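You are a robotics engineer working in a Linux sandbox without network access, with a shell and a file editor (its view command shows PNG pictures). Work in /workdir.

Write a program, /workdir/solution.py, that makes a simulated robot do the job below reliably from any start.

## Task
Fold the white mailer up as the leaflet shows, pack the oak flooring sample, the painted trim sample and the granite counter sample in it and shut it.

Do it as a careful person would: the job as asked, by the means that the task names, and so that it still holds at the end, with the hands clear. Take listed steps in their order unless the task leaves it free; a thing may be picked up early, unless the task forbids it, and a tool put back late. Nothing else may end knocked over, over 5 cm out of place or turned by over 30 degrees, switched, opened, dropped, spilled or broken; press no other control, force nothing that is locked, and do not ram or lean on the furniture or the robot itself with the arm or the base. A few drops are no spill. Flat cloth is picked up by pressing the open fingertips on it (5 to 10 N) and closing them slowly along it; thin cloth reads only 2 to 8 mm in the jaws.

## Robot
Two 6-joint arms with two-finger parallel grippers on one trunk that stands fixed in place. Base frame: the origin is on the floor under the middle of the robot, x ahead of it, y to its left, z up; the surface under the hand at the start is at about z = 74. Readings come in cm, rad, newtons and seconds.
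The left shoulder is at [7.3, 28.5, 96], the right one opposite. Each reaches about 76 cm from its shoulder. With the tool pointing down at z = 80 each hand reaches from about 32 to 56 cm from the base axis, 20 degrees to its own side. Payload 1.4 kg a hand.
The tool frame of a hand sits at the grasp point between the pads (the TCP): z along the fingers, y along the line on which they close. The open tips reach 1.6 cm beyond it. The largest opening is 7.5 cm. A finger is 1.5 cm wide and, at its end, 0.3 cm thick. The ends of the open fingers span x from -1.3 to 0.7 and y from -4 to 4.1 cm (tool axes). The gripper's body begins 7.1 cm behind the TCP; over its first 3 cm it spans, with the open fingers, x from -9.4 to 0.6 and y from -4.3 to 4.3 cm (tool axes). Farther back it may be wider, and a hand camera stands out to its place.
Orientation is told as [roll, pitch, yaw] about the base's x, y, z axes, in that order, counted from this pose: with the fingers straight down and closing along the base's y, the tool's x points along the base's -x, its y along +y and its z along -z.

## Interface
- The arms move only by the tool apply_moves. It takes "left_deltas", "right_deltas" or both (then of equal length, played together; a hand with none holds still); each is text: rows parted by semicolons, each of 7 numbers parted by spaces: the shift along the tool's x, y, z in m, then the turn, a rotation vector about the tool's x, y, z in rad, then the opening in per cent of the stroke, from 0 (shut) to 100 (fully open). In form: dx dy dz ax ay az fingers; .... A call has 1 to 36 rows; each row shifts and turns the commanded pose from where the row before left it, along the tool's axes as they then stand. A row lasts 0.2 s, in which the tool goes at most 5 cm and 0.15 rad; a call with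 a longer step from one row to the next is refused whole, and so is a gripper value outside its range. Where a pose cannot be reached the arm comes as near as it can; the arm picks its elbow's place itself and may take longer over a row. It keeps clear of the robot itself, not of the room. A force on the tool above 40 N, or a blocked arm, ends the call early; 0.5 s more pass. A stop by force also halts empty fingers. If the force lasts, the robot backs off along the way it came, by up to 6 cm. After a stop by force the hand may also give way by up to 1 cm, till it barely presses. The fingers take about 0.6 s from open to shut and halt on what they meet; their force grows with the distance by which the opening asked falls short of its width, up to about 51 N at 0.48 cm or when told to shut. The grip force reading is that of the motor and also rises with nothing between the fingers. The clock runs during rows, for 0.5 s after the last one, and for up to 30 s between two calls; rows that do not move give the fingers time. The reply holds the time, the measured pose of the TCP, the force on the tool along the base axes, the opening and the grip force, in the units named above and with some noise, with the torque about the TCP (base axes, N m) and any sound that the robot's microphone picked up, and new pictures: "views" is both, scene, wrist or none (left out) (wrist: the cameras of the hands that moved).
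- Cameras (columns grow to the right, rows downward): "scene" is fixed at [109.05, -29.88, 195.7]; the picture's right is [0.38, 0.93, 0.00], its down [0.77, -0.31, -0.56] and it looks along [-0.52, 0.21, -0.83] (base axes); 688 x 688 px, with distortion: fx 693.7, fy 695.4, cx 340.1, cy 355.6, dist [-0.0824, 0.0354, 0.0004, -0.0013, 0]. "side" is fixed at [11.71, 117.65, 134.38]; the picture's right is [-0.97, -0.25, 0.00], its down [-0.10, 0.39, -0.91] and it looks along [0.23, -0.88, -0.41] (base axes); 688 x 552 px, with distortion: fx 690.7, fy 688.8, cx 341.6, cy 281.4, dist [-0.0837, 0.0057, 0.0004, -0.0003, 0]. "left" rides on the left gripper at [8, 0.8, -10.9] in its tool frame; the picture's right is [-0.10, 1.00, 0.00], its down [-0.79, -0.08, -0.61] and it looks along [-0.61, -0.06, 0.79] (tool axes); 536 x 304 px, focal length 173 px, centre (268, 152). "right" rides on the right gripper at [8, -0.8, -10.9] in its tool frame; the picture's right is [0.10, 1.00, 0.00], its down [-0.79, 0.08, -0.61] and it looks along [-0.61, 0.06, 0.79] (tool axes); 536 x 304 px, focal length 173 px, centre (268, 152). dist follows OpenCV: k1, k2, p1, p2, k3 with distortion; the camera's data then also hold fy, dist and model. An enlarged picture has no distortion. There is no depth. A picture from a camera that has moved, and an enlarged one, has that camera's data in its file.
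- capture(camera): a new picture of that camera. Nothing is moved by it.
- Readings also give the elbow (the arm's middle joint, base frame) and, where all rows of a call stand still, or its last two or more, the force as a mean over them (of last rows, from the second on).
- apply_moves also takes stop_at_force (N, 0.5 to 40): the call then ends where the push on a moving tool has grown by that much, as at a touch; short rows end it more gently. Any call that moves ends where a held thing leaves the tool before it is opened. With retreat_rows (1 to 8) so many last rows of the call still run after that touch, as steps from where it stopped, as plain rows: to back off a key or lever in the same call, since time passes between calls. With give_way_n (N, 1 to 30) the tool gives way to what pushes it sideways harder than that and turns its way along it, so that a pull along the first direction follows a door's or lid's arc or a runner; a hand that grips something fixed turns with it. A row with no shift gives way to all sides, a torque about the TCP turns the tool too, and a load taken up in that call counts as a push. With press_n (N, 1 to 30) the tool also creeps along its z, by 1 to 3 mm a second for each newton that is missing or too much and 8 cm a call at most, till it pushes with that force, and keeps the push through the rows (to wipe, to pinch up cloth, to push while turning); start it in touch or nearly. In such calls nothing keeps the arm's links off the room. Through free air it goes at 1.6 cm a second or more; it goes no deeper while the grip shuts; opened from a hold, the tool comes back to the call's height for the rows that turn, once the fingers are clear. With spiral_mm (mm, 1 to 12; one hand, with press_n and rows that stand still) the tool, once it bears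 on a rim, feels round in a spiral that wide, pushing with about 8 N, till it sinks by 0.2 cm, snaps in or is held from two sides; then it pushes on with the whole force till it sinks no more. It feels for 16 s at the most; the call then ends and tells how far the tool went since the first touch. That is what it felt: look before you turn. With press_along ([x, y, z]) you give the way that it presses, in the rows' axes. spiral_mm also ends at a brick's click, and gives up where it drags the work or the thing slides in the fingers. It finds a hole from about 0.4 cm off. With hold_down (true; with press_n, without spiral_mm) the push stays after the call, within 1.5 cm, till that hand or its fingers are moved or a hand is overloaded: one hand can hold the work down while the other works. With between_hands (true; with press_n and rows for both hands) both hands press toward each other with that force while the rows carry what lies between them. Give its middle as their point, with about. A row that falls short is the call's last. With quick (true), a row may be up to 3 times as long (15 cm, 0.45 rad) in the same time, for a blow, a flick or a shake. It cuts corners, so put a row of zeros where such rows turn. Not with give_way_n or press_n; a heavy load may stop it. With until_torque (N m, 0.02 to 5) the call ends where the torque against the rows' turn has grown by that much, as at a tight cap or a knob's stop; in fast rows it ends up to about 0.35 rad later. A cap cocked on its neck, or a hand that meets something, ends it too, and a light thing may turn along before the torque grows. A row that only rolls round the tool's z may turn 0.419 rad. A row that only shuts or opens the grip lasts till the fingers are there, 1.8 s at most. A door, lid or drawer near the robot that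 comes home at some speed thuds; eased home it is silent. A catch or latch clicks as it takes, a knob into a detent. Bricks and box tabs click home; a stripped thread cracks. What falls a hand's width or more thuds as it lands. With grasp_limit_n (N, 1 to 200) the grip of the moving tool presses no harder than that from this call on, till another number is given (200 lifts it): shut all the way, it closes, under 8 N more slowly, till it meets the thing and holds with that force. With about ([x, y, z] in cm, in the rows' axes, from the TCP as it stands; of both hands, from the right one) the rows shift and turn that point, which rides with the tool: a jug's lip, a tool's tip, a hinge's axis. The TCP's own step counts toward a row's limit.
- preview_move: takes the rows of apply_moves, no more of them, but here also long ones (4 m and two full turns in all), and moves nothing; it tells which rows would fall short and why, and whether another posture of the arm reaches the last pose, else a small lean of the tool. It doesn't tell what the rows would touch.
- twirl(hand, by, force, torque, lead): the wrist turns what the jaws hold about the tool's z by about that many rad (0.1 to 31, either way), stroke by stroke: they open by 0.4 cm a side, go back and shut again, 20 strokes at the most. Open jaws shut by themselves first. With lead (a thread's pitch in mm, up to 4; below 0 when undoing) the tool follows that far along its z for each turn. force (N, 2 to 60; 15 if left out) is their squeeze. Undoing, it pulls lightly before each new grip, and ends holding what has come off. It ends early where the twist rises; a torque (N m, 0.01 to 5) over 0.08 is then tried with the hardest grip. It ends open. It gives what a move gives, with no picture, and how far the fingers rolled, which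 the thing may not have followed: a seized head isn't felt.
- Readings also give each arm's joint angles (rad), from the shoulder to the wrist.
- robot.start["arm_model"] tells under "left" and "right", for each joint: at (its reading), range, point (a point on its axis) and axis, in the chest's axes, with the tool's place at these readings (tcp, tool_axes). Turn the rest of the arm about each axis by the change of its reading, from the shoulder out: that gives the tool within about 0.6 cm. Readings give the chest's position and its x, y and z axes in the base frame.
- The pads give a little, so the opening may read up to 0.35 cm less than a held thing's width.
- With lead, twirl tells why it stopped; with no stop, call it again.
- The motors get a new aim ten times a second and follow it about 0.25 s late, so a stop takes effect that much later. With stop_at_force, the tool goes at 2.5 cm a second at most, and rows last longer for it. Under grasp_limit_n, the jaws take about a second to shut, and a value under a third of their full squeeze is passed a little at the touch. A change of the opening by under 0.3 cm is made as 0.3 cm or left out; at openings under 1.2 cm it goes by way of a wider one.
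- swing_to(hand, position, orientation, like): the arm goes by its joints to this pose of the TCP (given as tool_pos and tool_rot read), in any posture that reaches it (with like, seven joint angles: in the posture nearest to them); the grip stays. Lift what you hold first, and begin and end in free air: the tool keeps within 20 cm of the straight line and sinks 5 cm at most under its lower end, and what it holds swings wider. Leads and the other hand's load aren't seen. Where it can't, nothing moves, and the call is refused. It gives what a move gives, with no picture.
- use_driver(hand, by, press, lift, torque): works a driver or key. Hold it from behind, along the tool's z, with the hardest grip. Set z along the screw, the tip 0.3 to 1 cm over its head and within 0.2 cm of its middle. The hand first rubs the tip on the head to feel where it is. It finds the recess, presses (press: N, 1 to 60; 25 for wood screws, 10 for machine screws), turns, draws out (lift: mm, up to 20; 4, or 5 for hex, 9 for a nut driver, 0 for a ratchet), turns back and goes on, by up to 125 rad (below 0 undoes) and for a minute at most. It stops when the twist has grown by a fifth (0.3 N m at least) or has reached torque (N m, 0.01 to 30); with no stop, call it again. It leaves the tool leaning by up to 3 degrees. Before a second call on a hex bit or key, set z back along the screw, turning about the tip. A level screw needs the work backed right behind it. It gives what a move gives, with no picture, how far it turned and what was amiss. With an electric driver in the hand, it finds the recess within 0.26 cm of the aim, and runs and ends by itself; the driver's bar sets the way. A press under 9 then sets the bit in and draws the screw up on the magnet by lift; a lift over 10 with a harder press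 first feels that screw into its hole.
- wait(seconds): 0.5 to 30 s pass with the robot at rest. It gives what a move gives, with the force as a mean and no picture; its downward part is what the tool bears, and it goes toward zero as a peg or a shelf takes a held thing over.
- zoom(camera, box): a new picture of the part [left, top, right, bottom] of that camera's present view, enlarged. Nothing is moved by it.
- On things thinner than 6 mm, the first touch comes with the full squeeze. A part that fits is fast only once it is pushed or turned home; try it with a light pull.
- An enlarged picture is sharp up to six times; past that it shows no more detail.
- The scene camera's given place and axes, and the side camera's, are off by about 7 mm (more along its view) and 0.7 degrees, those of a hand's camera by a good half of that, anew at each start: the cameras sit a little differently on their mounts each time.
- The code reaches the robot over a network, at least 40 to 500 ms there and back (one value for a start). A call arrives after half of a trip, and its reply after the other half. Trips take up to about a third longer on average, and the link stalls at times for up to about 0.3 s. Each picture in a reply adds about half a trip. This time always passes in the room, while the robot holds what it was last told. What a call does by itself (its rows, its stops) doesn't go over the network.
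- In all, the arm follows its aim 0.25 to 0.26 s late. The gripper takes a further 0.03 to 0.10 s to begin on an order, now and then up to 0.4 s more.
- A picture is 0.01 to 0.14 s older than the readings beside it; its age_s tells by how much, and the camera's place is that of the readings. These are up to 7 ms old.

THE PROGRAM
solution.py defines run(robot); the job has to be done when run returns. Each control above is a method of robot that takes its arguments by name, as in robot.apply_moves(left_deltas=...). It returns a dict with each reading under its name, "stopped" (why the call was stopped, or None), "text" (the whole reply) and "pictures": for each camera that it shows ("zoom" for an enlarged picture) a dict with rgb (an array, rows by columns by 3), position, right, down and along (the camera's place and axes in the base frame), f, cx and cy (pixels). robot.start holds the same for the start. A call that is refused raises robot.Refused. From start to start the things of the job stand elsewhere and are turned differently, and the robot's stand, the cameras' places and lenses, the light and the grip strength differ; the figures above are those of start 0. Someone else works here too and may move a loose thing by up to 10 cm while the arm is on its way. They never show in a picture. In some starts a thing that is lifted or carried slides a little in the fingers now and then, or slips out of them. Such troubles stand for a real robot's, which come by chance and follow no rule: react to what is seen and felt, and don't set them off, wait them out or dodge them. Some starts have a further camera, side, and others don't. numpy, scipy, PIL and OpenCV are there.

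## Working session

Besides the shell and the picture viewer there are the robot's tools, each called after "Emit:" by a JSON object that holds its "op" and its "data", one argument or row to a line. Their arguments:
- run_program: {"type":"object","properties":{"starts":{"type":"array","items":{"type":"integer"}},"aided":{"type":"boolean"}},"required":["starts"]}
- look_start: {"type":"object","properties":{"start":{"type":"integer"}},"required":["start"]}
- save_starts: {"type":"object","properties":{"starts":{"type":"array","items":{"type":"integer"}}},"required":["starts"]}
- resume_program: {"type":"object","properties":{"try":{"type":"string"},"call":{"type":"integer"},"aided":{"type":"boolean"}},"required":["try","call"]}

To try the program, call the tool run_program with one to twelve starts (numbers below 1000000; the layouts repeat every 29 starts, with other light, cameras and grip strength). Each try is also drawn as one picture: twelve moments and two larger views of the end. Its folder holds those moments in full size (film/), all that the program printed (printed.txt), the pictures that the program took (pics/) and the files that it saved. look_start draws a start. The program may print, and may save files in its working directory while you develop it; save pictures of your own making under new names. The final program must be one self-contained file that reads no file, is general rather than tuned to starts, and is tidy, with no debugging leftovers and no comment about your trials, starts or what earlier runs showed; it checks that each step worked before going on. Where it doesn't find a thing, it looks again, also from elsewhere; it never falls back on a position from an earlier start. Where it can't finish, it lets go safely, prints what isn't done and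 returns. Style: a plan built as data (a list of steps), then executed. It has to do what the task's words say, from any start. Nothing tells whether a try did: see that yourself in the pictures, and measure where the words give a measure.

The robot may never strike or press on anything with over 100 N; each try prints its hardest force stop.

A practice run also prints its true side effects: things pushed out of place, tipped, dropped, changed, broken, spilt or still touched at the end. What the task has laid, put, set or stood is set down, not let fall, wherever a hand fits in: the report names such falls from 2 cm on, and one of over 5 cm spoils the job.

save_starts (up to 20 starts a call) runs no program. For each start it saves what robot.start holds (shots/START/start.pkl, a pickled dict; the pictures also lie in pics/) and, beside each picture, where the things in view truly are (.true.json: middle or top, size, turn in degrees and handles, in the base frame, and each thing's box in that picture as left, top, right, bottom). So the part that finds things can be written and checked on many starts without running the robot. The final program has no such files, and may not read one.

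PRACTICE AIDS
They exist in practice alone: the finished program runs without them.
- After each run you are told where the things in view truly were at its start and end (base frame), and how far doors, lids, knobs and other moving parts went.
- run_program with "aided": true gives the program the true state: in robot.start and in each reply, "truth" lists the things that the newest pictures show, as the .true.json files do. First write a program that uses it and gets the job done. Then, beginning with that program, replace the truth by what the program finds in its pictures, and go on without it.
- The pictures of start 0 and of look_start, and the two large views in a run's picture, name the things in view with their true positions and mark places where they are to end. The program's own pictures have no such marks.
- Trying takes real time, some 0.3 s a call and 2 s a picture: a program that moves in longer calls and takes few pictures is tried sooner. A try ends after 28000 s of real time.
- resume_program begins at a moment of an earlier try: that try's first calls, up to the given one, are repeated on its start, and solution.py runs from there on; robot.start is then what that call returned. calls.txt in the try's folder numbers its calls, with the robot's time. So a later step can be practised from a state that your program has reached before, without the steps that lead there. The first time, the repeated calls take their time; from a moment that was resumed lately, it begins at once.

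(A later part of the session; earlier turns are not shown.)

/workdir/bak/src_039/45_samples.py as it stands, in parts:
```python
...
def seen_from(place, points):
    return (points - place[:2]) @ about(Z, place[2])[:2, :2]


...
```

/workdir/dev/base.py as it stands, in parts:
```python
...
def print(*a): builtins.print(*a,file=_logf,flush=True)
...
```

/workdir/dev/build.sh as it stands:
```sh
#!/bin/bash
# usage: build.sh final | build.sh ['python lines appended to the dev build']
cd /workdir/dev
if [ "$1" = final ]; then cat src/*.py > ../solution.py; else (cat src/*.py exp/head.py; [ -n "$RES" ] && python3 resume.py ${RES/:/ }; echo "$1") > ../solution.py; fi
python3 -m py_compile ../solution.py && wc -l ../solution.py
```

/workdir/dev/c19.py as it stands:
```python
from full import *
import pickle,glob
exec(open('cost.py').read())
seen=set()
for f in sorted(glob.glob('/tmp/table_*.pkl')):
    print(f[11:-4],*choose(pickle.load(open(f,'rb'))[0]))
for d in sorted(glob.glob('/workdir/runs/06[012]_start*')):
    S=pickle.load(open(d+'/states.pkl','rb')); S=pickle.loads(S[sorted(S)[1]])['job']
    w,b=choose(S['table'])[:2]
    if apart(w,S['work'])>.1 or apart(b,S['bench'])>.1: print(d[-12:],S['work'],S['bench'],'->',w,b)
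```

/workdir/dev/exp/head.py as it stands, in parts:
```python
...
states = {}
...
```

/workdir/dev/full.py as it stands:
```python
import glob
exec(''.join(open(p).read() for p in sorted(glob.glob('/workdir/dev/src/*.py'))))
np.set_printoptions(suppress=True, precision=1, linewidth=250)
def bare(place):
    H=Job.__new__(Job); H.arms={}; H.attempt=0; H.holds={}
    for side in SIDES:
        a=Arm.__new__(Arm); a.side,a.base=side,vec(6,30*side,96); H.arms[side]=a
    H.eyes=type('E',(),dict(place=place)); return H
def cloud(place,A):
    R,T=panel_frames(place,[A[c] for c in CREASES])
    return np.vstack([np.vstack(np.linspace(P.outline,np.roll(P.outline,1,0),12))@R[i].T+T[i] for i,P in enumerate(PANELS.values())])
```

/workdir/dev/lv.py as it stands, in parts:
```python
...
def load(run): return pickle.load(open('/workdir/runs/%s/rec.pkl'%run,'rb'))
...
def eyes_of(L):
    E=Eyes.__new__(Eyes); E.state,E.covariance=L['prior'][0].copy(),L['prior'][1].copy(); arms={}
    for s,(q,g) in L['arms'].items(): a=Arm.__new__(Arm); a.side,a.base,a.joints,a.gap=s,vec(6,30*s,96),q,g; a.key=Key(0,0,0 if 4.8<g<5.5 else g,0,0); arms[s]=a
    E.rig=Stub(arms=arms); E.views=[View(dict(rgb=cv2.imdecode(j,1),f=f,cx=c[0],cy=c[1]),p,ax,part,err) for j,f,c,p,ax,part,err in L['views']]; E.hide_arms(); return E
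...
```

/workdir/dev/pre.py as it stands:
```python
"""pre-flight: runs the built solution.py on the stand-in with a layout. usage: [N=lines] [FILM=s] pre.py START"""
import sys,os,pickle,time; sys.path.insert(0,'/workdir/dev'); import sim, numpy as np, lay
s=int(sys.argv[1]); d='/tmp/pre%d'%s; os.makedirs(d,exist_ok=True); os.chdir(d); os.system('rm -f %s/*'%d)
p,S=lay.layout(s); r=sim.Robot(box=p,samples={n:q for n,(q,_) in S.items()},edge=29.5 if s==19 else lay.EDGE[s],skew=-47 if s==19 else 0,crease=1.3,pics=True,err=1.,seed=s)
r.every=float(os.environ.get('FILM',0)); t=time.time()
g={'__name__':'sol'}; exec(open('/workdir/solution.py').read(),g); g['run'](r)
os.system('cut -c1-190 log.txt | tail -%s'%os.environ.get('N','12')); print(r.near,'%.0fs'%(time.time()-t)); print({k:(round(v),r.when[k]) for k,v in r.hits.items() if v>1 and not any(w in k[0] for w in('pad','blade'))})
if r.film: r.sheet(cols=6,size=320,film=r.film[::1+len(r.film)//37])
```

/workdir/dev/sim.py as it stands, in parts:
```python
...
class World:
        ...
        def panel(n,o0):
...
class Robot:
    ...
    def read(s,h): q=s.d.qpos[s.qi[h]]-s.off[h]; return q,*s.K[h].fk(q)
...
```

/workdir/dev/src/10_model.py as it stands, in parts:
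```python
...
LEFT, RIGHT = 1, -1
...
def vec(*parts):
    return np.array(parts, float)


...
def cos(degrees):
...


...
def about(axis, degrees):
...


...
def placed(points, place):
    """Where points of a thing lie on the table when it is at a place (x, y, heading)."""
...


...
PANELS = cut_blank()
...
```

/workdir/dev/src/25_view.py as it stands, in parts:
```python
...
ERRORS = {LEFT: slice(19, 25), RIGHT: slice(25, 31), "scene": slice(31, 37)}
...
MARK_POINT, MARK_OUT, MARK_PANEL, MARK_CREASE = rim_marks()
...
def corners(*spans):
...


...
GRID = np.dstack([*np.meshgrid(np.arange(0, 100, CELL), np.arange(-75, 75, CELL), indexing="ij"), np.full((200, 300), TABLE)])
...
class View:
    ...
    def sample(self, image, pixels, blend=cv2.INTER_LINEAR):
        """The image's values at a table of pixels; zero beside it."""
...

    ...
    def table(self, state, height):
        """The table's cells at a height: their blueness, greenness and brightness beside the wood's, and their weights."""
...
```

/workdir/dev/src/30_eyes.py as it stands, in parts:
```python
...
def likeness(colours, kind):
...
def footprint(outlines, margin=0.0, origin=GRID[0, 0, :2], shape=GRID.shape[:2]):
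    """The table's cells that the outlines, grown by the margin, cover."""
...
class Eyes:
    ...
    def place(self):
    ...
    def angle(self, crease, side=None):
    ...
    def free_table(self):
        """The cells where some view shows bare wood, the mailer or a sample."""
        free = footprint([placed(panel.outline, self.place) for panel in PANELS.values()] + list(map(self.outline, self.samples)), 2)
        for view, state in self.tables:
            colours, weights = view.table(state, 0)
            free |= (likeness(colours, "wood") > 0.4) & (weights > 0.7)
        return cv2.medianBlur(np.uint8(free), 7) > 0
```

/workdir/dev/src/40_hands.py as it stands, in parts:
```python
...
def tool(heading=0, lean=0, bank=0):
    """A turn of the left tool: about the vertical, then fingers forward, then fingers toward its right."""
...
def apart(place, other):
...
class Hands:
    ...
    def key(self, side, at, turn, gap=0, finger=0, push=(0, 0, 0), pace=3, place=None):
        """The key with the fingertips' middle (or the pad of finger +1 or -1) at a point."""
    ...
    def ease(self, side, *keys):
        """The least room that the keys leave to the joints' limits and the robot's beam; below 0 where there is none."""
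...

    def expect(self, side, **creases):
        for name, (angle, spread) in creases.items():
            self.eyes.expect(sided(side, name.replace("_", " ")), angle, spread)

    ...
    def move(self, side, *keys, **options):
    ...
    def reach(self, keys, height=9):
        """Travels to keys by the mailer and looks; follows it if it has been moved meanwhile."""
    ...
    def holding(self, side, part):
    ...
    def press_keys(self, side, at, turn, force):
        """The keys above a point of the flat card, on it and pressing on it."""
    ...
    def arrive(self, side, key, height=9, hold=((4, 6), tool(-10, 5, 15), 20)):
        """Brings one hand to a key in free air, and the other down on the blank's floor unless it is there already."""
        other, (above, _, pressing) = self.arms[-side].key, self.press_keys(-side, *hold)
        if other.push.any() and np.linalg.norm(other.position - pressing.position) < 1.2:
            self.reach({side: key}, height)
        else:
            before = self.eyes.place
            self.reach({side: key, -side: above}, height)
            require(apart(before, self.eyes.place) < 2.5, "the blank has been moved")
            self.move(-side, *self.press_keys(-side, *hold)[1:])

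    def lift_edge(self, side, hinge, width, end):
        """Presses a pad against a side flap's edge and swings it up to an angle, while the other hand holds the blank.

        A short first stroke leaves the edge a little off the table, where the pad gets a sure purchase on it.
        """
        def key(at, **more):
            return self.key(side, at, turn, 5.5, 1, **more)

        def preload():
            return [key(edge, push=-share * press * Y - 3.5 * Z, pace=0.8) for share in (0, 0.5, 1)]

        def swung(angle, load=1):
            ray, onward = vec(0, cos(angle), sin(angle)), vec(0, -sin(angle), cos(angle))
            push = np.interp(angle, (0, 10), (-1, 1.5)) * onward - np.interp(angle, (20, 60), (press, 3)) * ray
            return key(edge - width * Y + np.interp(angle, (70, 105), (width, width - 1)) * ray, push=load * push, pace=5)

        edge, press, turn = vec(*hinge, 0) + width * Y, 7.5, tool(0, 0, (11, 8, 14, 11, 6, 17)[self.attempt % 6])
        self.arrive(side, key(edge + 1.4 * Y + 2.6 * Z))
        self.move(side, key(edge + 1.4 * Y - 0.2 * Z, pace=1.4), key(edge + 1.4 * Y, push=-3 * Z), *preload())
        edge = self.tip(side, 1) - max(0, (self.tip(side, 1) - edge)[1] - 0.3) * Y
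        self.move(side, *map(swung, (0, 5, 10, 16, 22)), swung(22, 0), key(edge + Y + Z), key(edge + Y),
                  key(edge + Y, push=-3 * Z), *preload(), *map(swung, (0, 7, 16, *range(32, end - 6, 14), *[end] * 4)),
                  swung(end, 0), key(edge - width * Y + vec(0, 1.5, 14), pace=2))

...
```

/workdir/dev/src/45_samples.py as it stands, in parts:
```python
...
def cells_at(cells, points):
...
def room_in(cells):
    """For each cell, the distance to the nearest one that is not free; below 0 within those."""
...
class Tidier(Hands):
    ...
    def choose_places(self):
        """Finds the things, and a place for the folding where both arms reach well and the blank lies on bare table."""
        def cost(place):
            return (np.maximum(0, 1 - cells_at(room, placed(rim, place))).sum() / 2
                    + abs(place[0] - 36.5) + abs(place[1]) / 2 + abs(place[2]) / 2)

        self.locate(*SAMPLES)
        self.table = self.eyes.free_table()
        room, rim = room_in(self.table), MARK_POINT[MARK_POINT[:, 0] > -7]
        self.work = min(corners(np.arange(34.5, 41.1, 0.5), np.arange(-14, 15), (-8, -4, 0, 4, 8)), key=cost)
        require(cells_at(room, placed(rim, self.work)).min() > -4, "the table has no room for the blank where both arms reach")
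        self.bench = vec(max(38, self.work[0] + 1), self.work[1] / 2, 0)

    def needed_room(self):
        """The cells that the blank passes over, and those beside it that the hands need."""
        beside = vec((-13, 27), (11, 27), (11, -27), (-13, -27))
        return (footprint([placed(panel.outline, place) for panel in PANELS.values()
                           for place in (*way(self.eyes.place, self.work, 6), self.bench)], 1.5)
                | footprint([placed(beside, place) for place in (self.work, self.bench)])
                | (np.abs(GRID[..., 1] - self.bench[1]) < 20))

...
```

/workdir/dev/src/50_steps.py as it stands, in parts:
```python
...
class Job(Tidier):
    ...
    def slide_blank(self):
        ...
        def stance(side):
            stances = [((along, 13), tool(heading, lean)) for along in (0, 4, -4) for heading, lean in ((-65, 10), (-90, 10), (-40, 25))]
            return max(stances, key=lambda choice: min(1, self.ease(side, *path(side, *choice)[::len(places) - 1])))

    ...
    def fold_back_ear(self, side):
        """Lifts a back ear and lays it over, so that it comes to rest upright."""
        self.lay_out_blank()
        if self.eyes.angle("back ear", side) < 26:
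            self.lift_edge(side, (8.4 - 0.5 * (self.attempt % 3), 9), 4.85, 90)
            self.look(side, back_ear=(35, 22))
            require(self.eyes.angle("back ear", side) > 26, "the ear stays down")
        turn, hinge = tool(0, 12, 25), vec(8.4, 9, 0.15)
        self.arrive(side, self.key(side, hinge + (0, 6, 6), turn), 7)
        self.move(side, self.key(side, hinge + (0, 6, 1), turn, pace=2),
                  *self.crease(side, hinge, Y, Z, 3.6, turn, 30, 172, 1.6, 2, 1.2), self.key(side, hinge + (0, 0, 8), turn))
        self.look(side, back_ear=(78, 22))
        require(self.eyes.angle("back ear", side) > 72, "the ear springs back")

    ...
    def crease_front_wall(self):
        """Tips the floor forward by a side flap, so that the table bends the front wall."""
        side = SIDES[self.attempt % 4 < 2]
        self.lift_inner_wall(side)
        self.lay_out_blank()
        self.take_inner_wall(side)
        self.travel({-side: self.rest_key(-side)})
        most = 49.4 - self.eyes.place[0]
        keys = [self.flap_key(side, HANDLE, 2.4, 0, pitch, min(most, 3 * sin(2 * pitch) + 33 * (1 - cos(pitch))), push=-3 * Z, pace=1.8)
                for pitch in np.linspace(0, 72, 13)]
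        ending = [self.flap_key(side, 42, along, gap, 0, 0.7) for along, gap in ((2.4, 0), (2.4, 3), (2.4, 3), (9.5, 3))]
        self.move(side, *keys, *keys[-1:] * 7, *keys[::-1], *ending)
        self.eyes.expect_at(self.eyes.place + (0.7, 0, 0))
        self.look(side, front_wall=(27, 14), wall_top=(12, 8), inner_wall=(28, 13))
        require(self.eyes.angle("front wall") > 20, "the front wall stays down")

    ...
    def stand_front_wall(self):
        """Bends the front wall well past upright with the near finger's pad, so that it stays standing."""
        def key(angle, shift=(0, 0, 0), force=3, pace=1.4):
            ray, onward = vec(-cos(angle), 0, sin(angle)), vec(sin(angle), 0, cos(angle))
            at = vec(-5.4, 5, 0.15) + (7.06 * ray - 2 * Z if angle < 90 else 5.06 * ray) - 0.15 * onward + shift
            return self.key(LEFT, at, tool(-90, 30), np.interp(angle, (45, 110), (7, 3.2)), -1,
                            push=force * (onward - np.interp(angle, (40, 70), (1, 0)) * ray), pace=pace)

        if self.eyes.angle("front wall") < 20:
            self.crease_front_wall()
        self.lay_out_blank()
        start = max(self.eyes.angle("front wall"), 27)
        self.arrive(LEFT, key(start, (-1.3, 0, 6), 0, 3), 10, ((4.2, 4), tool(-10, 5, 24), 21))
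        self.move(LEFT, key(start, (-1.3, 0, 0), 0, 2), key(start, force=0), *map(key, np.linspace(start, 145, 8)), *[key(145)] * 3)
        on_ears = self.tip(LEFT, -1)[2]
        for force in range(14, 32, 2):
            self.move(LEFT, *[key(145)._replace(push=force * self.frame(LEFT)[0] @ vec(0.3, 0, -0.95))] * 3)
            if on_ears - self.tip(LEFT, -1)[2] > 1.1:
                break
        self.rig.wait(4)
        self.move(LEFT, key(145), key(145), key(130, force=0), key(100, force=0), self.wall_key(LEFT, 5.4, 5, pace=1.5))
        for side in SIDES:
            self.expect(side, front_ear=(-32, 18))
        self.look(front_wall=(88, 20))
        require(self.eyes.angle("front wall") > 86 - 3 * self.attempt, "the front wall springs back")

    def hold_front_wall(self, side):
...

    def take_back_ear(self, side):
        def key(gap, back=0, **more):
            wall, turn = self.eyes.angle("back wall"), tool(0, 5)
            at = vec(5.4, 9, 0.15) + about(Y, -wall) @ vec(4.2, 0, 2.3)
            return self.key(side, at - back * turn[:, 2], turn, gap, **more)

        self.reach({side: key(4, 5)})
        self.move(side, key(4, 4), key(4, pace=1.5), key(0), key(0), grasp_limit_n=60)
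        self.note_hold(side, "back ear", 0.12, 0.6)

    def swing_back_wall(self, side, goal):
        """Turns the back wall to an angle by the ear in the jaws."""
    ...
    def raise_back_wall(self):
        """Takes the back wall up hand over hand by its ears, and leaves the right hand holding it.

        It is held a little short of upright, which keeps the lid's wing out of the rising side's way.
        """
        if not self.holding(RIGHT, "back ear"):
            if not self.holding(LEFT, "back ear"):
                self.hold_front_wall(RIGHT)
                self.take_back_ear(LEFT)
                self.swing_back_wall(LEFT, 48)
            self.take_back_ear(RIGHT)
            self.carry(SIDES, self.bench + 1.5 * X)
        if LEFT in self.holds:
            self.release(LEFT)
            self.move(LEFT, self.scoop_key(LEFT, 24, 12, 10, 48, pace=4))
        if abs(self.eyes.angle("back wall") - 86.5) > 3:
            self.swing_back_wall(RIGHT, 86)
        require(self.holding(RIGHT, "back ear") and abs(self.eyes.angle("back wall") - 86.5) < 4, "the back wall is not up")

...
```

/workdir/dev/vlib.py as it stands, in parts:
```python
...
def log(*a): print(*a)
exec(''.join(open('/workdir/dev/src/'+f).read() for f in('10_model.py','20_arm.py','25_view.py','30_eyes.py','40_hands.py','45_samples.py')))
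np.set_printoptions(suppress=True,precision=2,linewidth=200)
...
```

```bash
cd /workdir/dev; cat > cost.py <<'E'
def choose(table):
    def cost(place):
        return (np.maximum(0, 1 - cells_at(room, placed(rim, place))).sum() / 2
                + abs(place[0] - 36.5) + abs(place[1]) / 2 + abs(place[2]) / 2)
    room, rim = room_in(table), MARK_POINT[MARK_POINT[:, 0] > -7]
    work = min(corners(np.arange(34.5, 42.1, 0.5), np.arange(-18, 19), np.arange(-16,17,4)), key=cost)
    x,y,h=work
    bench=vec(np.clip(x+1,38,42),y-np.clip(y/2,-3.5,3.5),h)
    return work,bench,cells_at(room, placed(rim, work)).min(),cells_at(room,placed(vec((0,25.2),(2.5,25.2),(-12.5,0),(-5.4,9.3)),work)),cells_at(room,placed(vec((0.8,18.6),(-5.4,9.3)),bench))
E
python3 c19.py
cat > v19.py <<'E'
from lv import *
exec(open('cost.py').read())
ims=[]
for run in sys.argv[1:]:
    rec,looks=load(run); tables=[]; n=len([l for l in looks if l['tag'].startswith('survey')]) if '063' in run else 2
    for L in looks[:n]: E=eyes_of(L); tables+=[(v,L['state']) for v in E.views]
    E.state=L['state']; E.tables=tables
    E.samples=pickle.load(open('/tmp/table_%s.pkl'%run,'rb'))[2] if '063' in run else pickle.loads(sorted(pickle.load(open('/workdir/runs/%s/states.pkl'%run,'rb')).items())[1][1])['eyes']['samples']
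    T=E.free_table(); known=footprint([placed(panel.outline, E.place) for panel in PANELS.values()] + list(map(E.outline, E.samples)), 2)
    seen=np.zeros_like(T); veto=seen.copy()
    for v,st in tables:
        c,w=v.table(st,0); l=likeness(c,'wood'); seen|=(l>.4)&(w>.7)
        if v.part!=ERRORS['scene']: veto|=(l<.15)&(w>2.5)
    T2=cv2.medianBlur(np.uint8(known|seen&~veto),7)>0
    a,b=choose(T),choose(T2); print(run,a[0],*(b if apart(a[0],b[0])>.1 else []))
    ims.append(np.uint8(T[::-1,::-1])*100+np.uint8(T2[::-1,::-1])*120)
ims+=[ims[0]*0]*(-len(ims)%4); cv2.imwrite('/workdir/pics/m.png',np.vstack([np.hstack(ims[i:i+4]) for i in range(0,len(ims),4)]))
E
python3 v19.py 063_start19 063_start135 $(cd ../runs; ls -d 062_* 061_*| head -18)
```

```text
063_start135 [ 40.5 -18.  -16. ] [ 41.5 -14.5 -16. ] 0.5 [3.3 5.1 2.5 3.5] [5.6 2.5]
063_start19 [ 41. -18. -16.] [ 42.  -14.5 -16. ] 0.7 [3.6 5.5 2.8 3.3] [6.  2.1]
061_start174 [36.5 -9.   0. ] [38.  -4.5  0. ] -> [36.5 -9.   0. ] [38.  -5.5  0. ]
061_start176 [35.5 -9.   0. ] [38.  -4.5  0. ] -> [35.5 -9.   0. ] [38.  -5.5  0. ]
061_start178 [34.5 -9.   0. ] [38.  -4.5  0. ] -> [34.5 -9.   0. ] [38.  -5.5  0. ]
063_start19 [ 41. -18. -16.] [ 42. -18. -16.] [ 42.  -14.5 -16. ] -2.1969 [2.5 4.3 3.9 3.8] [3.1 0.7]
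063_start135 [ 40.5 -18.  -16. ] [ 42. -18. -16.] [ 42.  -14.5 -16. ] -3.1969 [1.6 4.2 3.5 3.8] [2.2 0.7]
061_start169 [37.5  0.   0. ]
061_start170 [36.5  0.   0. ]
061_start171 [36.5  0.   0. ]
061_start172 [36.5  0.   0. ]
061_start173 [35.  0.  0.]
061_start174 [36.5 -9.   0. ]
061_start175 [35.  0.  0.]
061_start176 [35.5 -9.   0. ]
061_start177 [36.  0.  0.]
061_start178 [34.5 -9.   0. ]
061_start179 [37.  0.  0.] [37.5  0.   0. ] [38.5  0.   0. ] 0.5 [ 7.   9.5 -2.   2. ] [9.  2.9]
061_start180 [36.5  0.   0. ]
062_start181 [36.5  0.   0. ]
062_start182 [35.  0.  0.]
062_start183 [37.5 -1.   0. ] [38.5  0.   0. ] [39.5  0.   0. ] 1.0 [ 7.1  9.6 -1.5  3.9] [9.  4.6]
062_start184 [36.5  0.   0. ]
062_start185 [38.  0.  0.]
062_start186 [37.  0.  0.]
```

View /workdir/pics/m.png

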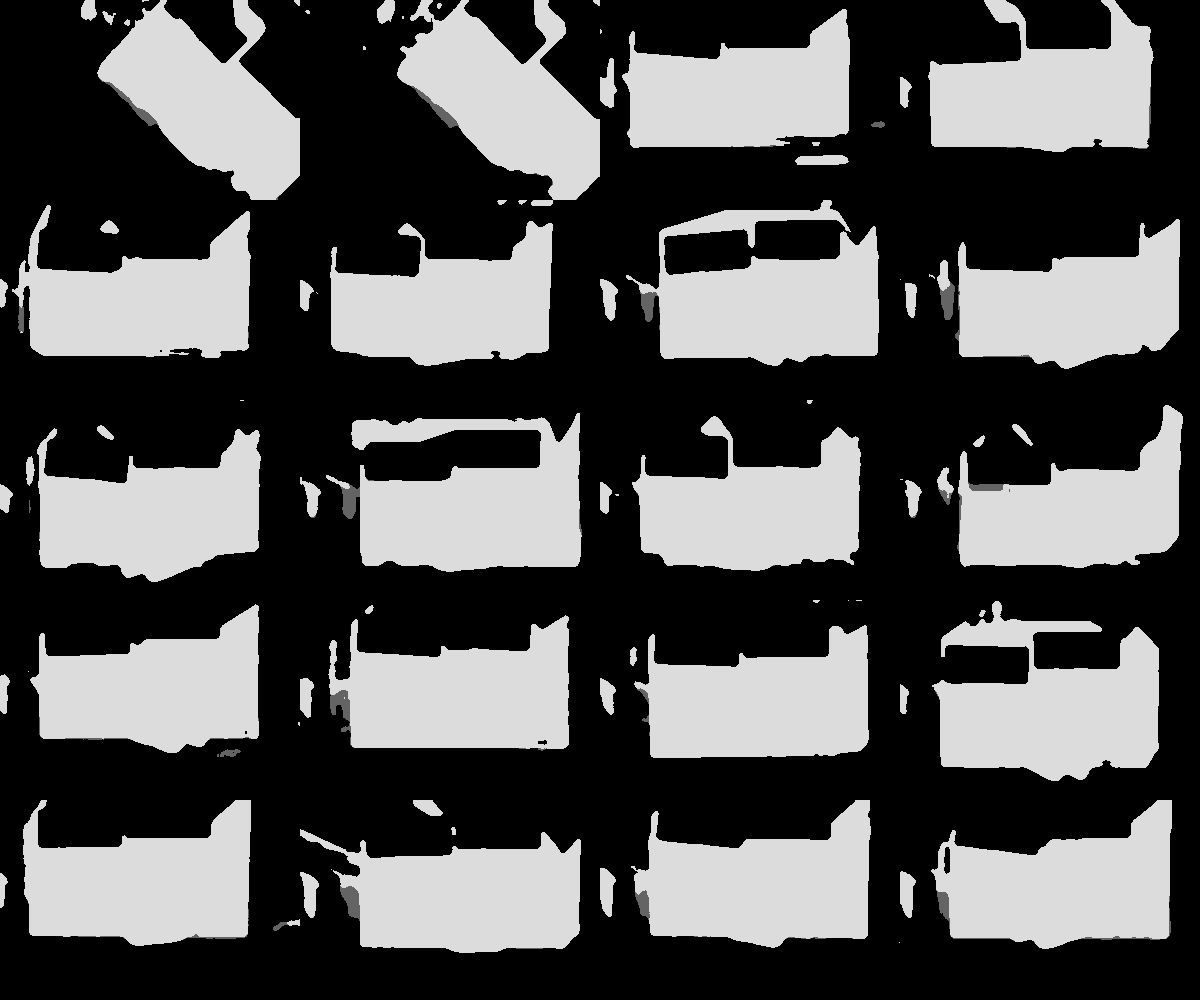

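```bash
cd /workdir/dev; sed -i 's/edge=29.5 if s==19/edge=26.3 if s==19/' pre.py; python3 - <<'E'
def sub(f,*pairs):
    s=open('src/'+f).read()
    for a,b in pairs:
        assert s.count(a)==1,(f,a,s.count(a)); s=s.replace(a,b)
    open('src/'+f,'w').write(s)
sub('30_eyes.py',('''        """The cells where some view shows bare wood, the mailer or a sample."""
        free = footprint([placed(panel.outline, self.place) for panel in PANELS.values()] + list(map(self.outline, self.samples)), 2)
        for view, state in self.tables:
            colours, weights = view.table(state, 0)
            free |= (likeness(colours, "wood") > 0.4) & (weights > 0.7)
        return cv2.medianBlur(np.uint8(free), 7) > 0
''','''        """The cells of the mailer and the samples, and those where some view shows bare wood and no close one denies it."""
        taken = footprint([placed(panel.outline, self.place) for panel in PANELS.values()] + list(map(self.outline, self.samples)), 2)
        bare = denied = False
        for view, state in self.tables:
            colours, weights = view.table(state, 0)
            bare |= (likeness(colours, "wood") > 0.4) & (weights > 0.7)
            denied |= (likeness(colours, "wood") < 0.15) & (weights > 2.5) & (view.part != ERRORS["scene"])
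        return cv2.medianBlur(np.uint8(taken | bare & ~denied), 7) > 0
'''))
sub('45_samples.py',
("corners(np.arange(34.5, 41.1, 0.5), np.arange(-14, 15), (-8, -4, 0, 4, 8))","corners(np.arange(34.5, 42.1, 0.5), np.arange(-17, 18), np.arange(-16, 17, 4))"),
(".min() > -4, \"the table has no room",".min() > -6, \"the table has no room"),
("        self.bench = vec(max(38, self.work[0] + 1), self.work[1] / 2, 0)\n","        x, y, heading = self.work\n        self.bench = vec(np.clip(x + 1, 38, 42), y - np.clip(y / 2, -4.5, 4.5), heading)\n"),
("(np.abs(GRID[..., 1] - self.bench[1]) < 20)","(np.abs(seen_from(self.bench, GRID)[..., 1]) < 20)"))
sub('40_hands.py',
('''    def expect(self, side, **creases):''','''    def reaching(self, side, turn, *points):
        """The turn, leant forward as far as the arm needs to get the fingertips to the points."""
        turns = [about(Y, -lean) @ turn for lean in range(0, 43, 3)]
        return max(turns, key=lambda leant: min(1, self.ease(side, *(self.key(side, point, leant) for point in points))))

    def expect(self, side, **creases):'''),
('''        other, (above, _, pressing) = self.arms[-side].key, self.press_keys(-side, *hold)
''','''        at, turn, force = hold
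        hold = at, self.reaching(-side, turn, (*at, 4)), force
        other, (above, _, pressing) = self.arms[-side].key, self.press_keys(-side, *hold)
'''),
('''        edge, press, turn = vec(*hinge, 0) + width * Y, 7.5, tool(0, 0, (11, 8, 14, 11, 6, 17)[self.attempt % 6])
''','''        edge, press, away = vec(*hinge, 0) + width * Y, 7.5, vec(0, 1.5 - width, 14)
        turn = self.reaching(side, tool(0, 0, (11, 8, 14, 11, 6, 17)[self.attempt % 6]), vec(hinge[0], hinge[1] - 2.5, 8))
'''),
("key(edge - width * Y + vec(0, 1.5, 14), pace=2))","key(edge + away, pace=2))"),
("            return self.key(side, at, turn, 5.5, 1, **more)","            return self.key(side, at + 0.5 * turn[0, 2] * Z, turn, 5.5, 1, **more)"))
sub('50_steps.py',
("((-65, 10), (-90, 10), (-40, 25))]","\n                       ((-65, 10), (-90, 10), (-40, 25), (-20, 40))]"),
("        turn, hinge = tool(0, 12, 25), vec(8.4, 9, 0.15)\n","        hinge = vec(8.4, 9, 0.15)\n        turn = self.reaching(side, tool(0, 12, 25), hinge - 4 * Y, hinge + 8 * Z)\n"),
("        most = 49.4 - self.eyes.place[0]\n","        most = 49.4 - placed((0, 18.5 * side), self.eyes.place)[0]\n"),
("self.key(LEFT, at, tool(-90, 30), np.interp","self.key(LEFT, at, turn, np.interp"),
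("""        start = max(self.eyes.angle("front wall"), 27)\n""","""        start, turn = max(self.eyes.angle("front wall"), 27), self.reaching(LEFT, tool(-90, 30), (1.5, 5, 3))\n"""),
('''        def key(gap, back=0, **more):
            wall, turn = self.eyes.angle("back wall"), tool(0, 5)
            at = vec(5.4, 9, 0.15) + about(Y, -wall) @ vec(4.2, 0, 2.3)
            return self.key(side, at - back * turn[:, 2], turn, gap, **more)

        self.reach({side: key(4, 5)})
        self.move(side, key(4, 4), key(4, pace=1.5), key(0), key(0), grasp_limit_n=60)
''','''        def key(gap, back=0, **more):
            return self.key(side, self.ear_grip() - back * turn[:, 2], turn, gap, **more)

        turn = self.reaching(side, tool(0, 5), self.ear_grip() + 2 * Z)
        self.reach({side: key(4, 5)})
        self.move(side, key(4, 4), key(4, pace=1.5), key(0), key(0), grasp_limit_n=60)
'''),
('''    def take_back_ear(self, side):''','''    def ear_grip(self):
        return vec(5.4, 9, 0.15) + about(Y, -self.eyes.angle("back wall")) @ vec(4.2, 0, 2.3)

    def take_back_ear(self, side):'''),
('''        if not self.holding(RIGHT, "back ear"):
            if not self.holding(LEFT, "back ear"):
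                self.hold_front_wall(RIGHT)
                self.take_back_ear(LEFT)
                self.swing_back_wall(LEFT, 48)
            self.take_back_ear(RIGHT)
''','''        def held(side):
            return self.holding(side, "back ear")

        if not (held(LEFT) or held(RIGHT)):
            first = LEFT if self.ease(LEFT, self.key(LEFT, self.ear_grip(), tool(0, 17))) > 2 else RIGHT
            self.hold_front_wall(-first)
            self.take_back_ear(first)
            self.swing_back_wall(first, 48)
        if not held(RIGHT) or -self.arms[RIGHT].key.turn[2, 2] < cos(self.eyes.angle("back wall") - 12):
            if not held(LEFT):
                self.take_back_ear(LEFT)
            self.take_back_ear(RIGHT)
'''))
E
./build.sh "TRIES=3"; GAP=1 N=150 timeout 560 python3 pre.py 19 | grep -v "^  L\|find " | cut -c1-200
```

```text
2028 ../solution.py
     work [ 42. -17. -16.] bench [ 42.  -12.5 -16. ]
== make room for the folding call 8 t7
== lay out the blank call 43 t55
== crease the left back ear call 59 t74
== crease the left inner wall call 77 t99
== crease the right back ear call 86 t112
== crease the right inner wall call 104 t138
== stand the front wall up call 113 t150
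== fold the right front ear in call 144 t203
== fold the left front ear in call 153 t218
== raise the back wall call 167 t235
== roll the left side over and lock it call 204 t278
     call 226 every row is in reach
     call 227 click, click
== roll the right side over and lock it call 232 t308
     call 251 every row is in reach
     call 253 click, click
== stand the box free call 257 t341
== pack the oak flooring sample call 266 t348
== pack the painted trim sample call 282 t375
== pack the granite counter sample call 298 t401
== fold the tuck call 315 t434
     call 330 left hand out of reach, approached as far as the arm can: row 8 q [-0.2  1.4  0.2  1.6  1.2  1.8] margin -0.08 short by 0.3 cm and 0.0 rad
  TROUBLE the left hand fell short @ fold_tuck>release>let_go>move>move call 330 | l tip [ 8.3 19.3 14.2] gap 3.00 F [-10.7  -1.5  -0.7] | r tip [ 5.6  5.4 12.1] gap 0.64 F [ 1.7 -3.3  1.3]
     call 331 every row is in reach
     call 332 left hand out of reach, approached as far as the arm can: row 7 q [-0.1  1.1  0.5  1.4  1.2  2.1] margin -0.00 short by 0.3 cm and 0.0 rad
     call 333 every row is in reach
     call 334 left hand out of reach, approached as far as the arm can: row 1 q [-0.1  1.2  0.5  1.4  1.2  2.1] margin -0.01 short by 0.3 cm and 0.0 rad
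== let go call 334 t459
     call 336 every row is in reach
     call 337 left hand out of reach, approached as far as the arm can: row 1 q [-0.1  1.2  0.4  1.4  1.2  2.1] margin -0.01 short by 0.3 cm and 0.0 rad
  TROUBLE the left hand fell short @ back_off>let_go>move>move call 337 | l tip [10.6 25.5 21.2] gap 5.50 F [-33.2 -11.1  -9.4] | r tip [ 5.6 16.3 14.1] gap 5.00 F [-3.2  7.3  0. ]
     call 338 every row is in reach
     call 339 left hand out of reach, approached as far as the arm can: row 1 q [-0.1  1.2  0.2  1.5  1.2  2.1] margin -0.01 short by 0.3 cm and 0.0 rad
END t463 calls 339
Could not fold the tuck: the left hand fell short. Not done: fold the tuck; fold the wings; shut the lid.
{'beam': (4.8, 'rw1', 'beam', 163.4), 'hh': (4.1, 'lpbase', 'rnbase', 221.7)} 93s
{('oak', 'leaflet'): (10, 46), ('lnbase', 'innerL'): (2, 284), ('lrail', 'topL'): (30, 306), ('rrail', 'topR'): (70, 333), ('lrail', 'wingL'): (12, 445)}
```

```bash
cd /workdir/dev; ls; wc -l src/*; diff -r /workdir/bak/src_062 src | head -400
```

```text
A.txt
B.txt
C.txt
a.py
b.py
base.py
blank.py
build.sh
bw.py
c.py
c19.py
calib.py
calls.py
cl.py
coll.py
coll2.py
coll3.py
coll4.py
coll5.py
coll6.py
cost.py
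d1.py
dr.py
e.py
edges.py
exp
f19.py
f19b.py
fithand.py
fitk.py
fm.py
fs.py
fs2.py
fs3.py
fs4.py
fs5.py
ft.py
full.py
g19.py
h19.py
h19b.py
hk.py
hp.py
hs.py
ir.py
keys.pkl
keys.py
kin.py
l14.py
lay.py
ld.py
lg.sh
lv.py
mont.py
nd.py
oh.py
pk.py
pre.py
r1.py
rectall.py
rectbase.py
rest.py
resume.py
rf.py
rf2.py
rho.py
ro.py
sag.py
sag2.py
sc.py
sc2.py
sc3.py
seat.py
seat2.py
seat3.py
sim.py
sk.py
src
st
static.py
t.py
t87.py
t88.py
td.py
tk.py
told.py
top.py
ts.py
ts2.py
ts3.py
v.py
v19.py
vlib.py
w.py
wide.py
wp.py
wr.py
   138 src/10_model.py
   204 src/20_arm.py
   233 src/25_view.py
   293 src/30_eyes.py
   221 src/40_hands.py
   281 src/45_samples.py
   533 src/50_steps.py
    47 src/60_plan.py
  1950 total
045 (87,89,91,100-108): 8/12; fails 87 pack fell short, 91 roll fell short, 108 no click, 106 layout19
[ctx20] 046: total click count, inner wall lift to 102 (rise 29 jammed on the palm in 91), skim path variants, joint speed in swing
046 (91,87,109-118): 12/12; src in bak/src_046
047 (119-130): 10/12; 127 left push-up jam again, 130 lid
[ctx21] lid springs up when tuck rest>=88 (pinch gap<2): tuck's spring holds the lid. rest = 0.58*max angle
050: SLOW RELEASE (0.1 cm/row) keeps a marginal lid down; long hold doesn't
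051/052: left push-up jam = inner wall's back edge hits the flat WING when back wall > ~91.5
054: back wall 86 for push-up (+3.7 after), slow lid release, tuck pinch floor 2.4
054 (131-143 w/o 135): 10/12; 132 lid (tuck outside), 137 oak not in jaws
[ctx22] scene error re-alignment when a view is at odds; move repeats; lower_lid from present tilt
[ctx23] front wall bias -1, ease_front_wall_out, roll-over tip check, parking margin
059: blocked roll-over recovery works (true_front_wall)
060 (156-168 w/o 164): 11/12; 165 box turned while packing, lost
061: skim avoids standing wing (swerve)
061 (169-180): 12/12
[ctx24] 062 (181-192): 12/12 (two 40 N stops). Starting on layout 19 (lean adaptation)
diff -r /workdir/bak/src_062/25_view.py src/25_view.py
73a74
> BEAM_CORNER, BEAM_LEVELS = vec(17.2, 42.7), (79.5, 86.5)
123a125,127
>         for level in BEAM_LEVELS:
>             crossings = GRID + (self.position - GRID) * (level - TABLE) / (max(level, self.position[2]) - TABLE)
>             shown &= (np.abs(crossings[..., :2]) > BEAM_CORNER).any(2)
diff -r /workdir/bak/src_062/30_eyes.py src/30_eyes.py
284,285c284,286
<         """The cells where some view shows bare wood, the mailer or a sample."""
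<         free = footprint([placed(panel.outline, self.place) for panel in PANELS.values()] + list(map(self.outline, self.samples)), 2)
---
>         """The cells of the mailer and the samples, and those where some view shows bare wood and no close one denies it."""
>         taken = footprint([placed(panel.outline, self.place) for panel in PANELS.values()] + list(map(self.outline, self.samples)), 2)
>         bare = denied = False
288,289c289,291
<             free |= (likeness(colours, "wood") > 0.4) & (weights > 0.7)
<         return cv2.medianBlur(np.uint8(free), 7) > 0
---
>             bare |= (likeness(colours, "wood") > 0.4) & (weights > 0.7)
>             denied |= (likeness(colours, "wood") < 0.15) & (weights > 2.5) & (view.part != ERRORS["scene"])
>         return cv2.medianBlur(np.uint8(taken | bare & ~denied), 7) > 0
diff -r /workdir/bak/src_062/40_hands.py src/40_hands.py
18c18,19
< BEAM = corners(13, np.arange(-38, 39, 1.5), (85, 88.5, 92))
---
> BEAM_CORE = np.vstack([corners(x, y, (85, 88.5, 92)) for x, y in (
>     (13, np.arange(-38, 39, 1.5)), (np.arange(-2, 13, 1.5), (-38, 38)), (14, (-39.5, 39.5)))])
32c33,34
< LOOKOUTS = (((35, 36, 25), 0, 10), ((30, 14, 24), 0, 0), ((26, 42, 24), 30, 0), ((22, 47, 22), 55, 0), ((36, 22, 26), 0, 22))
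---
> LOOKOUTS = (((35, 36, 25), 0, 10), ((30, 14, 24), 0, 0), ((26, 42, 24), 30, 0), ((22, 47, 22), 55, 0),
>             ((13, 50, 22), 78, -4), ((36, 22, 26), 0, 22))
64c66,71
<         return min(min(10 * self.arms[side].solve(key.position, key.turn)[1] - 0.7, clearance(key, BEAM) - 4.3) for key in keys)
---
>         return min(min(10 * self.arms[side].solve(key.position, key.turn)[1] - 0.7, clearance(key, BEAM_CORE) - 4.3) for key in keys)
> 
>     def reaching(self, side, turn, *points):
>         """The turn, leant forward as far as the arm needs to get the fingertips to the points."""
>         turns = [about(Y, -lean) @ turn for lean in range(0, 43, 3)]
>         return max(turns, key=lambda leant: min(1, self.ease(side, *(self.key(side, point, leant) for point in points))))
162a170,171
>         at, turn, force = hold
>         hold = at, self.reaching(-side, turn, (*at, 4)), force
178c187
<             return self.key(side, at, turn, 5.5, 1, **more)
---
>             return self.key(side, at + 0.5 * turn[0, 2] * Z, turn, 5.5, 1, **more)
188c197,198
<         edge, press, turn = vec(*hinge, 0) + width * Y, 7.5, tool(0, 0, (11, 8, 14, 11, 6, 17)[self.attempt % 6])
---
>         edge, press, away = vec(*hinge, 0) + width * Y, 7.5, vec(0, 1.5 - width, 14)
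>         turn = self.reaching(side, tool(0, 0, (11, 8, 14, 11, 6, 17)[self.attempt % 6]), vec(hinge[0], hinge[1] - 2.5, 8))
194c204
<                   swung(end, 0), key(edge - width * Y + vec(0, 1.5, 14), pace=2))
---
>                   swung(end, 0), key(edge + away, pace=2))
diff -r /workdir/bak/src_062/45_samples.py src/45_samples.py
70,72c70,73
<         self.work = min(corners(np.arange(34.5, 41.1, 0.5), np.arange(-14, 15), (-8, -4, 0, 4, 8)), key=cost)
<         require(cells_at(room, placed(rim, self.work)).min() > -4, "the table has no room for the blank where both arms reach")
<         self.bench = vec(max(38, self.work[0] + 1), self.work[1] / 2, 0)
---
>         self.work = min(corners(np.arange(34.5, 42.1, 0.5), np.arange(-17, 18), np.arange(-16, 17, 4)), key=cost)
>         require(cells_at(room, placed(rim, self.work)).min() > -6, "the table has no room for the blank where both arms reach")
>         x, y, heading = self.work
>         self.bench = vec(np.clip(x + 1, 38, 42), y - np.clip(y / 2, -4.5, 4.5), heading)
80c81
<                 | (np.abs(GRID[..., 1] - self.bench[1]) < 20))
---
>                 | (np.abs(seen_from(self.bench, GRID)[..., 1]) < 20))
diff -r /workdir/bak/src_062/50_steps.py src/50_steps.py
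30c30,31
<             stances = [((along, 13), tool(heading, lean)) for along in (0, 4, -4) for heading, lean in ((-65, 10), (-90, 10), (-40, 25))]
---
>             stances = [((along, 13), tool(heading, lean)) for along in (0, 4, -4) for heading, lean in 
>                        ((-65, 10), (-90, 10), (-40, 25), (-20, 40))]
55c56,57
<         turn, hinge = tool(0, 12, 25), vec(8.4, 9, 0.15)
---
>         hinge = vec(8.4, 9, 0.15)
>         turn = self.reaching(side, tool(0, 12, 25), hinge - 4 * Y, hinge + 8 * Z)
93c95
<         most = 49.4 - self.eyes.place[0]
---
>         most = 49.4 - placed((0, 18.5 * side), self.eyes.place)[0]
111c113
<             return self.key(LEFT, at, tool(-90, 30), np.interp(angle, (45, 110), (7, 3.2)), -1,
---
>             return self.key(LEFT, at, turn, np.interp(angle, (45, 110), (7, 3.2)), -1,
117c119
<         start = max(self.eyes.angle("front wall"), 27)
---
>         start, turn = max(self.eyes.angle("front wall"), 27), self.reaching(LEFT, tool(-90, 30), (1.5, 5, 3))
152a155,157
>     def ear_grip(self):
>         return vec(5.4, 9, 0.15) + about(Y, -self.eyes.angle("back wall")) @ vec(4.2, 0, 2.3)
> 
155,157c160
<             wall, turn = self.eyes.angle("back wall"), tool(0, 5)
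<             at = vec(5.4, 9, 0.15) + about(Y, -wall) @ vec(4.2, 0, 2.3)
<             return self.key(side, at - back * turn[:, 2], turn, gap, **more)
---
>             return self.key(side, self.ear_grip() - back * turn[:, 2], turn, gap, **more)
158a162
>         turn = self.reaching(side, tool(0, 5), self.ear_grip() + 2 * Z)
179,181c183,192
<         if not self.holding(RIGHT, "back ear"):
<             if not self.holding(LEFT, "back ear"):
<                 self.hold_front_wall(RIGHT)
---
>         def held(side):
>             return self.holding(side, "back ear")
> 
>         if not (held(LEFT) or held(RIGHT)):
>             first = LEFT if self.ease(LEFT, self.key(LEFT, self.ear_grip(), tool(0, 17))) > 2 else RIGHT
>             self.hold_front_wall(-first)
>             self.take_back_ear(first)
>             self.swing_back_wall(first, 48)
>         if not held(RIGHT) or -self.arms[RIGHT].key.turn[2, 2] < cos(self.eyes.angle("back wall") - 12):
>             if not held(LEFT):
183d193
<                 self.swing_back_wall(LEFT, 48)
```

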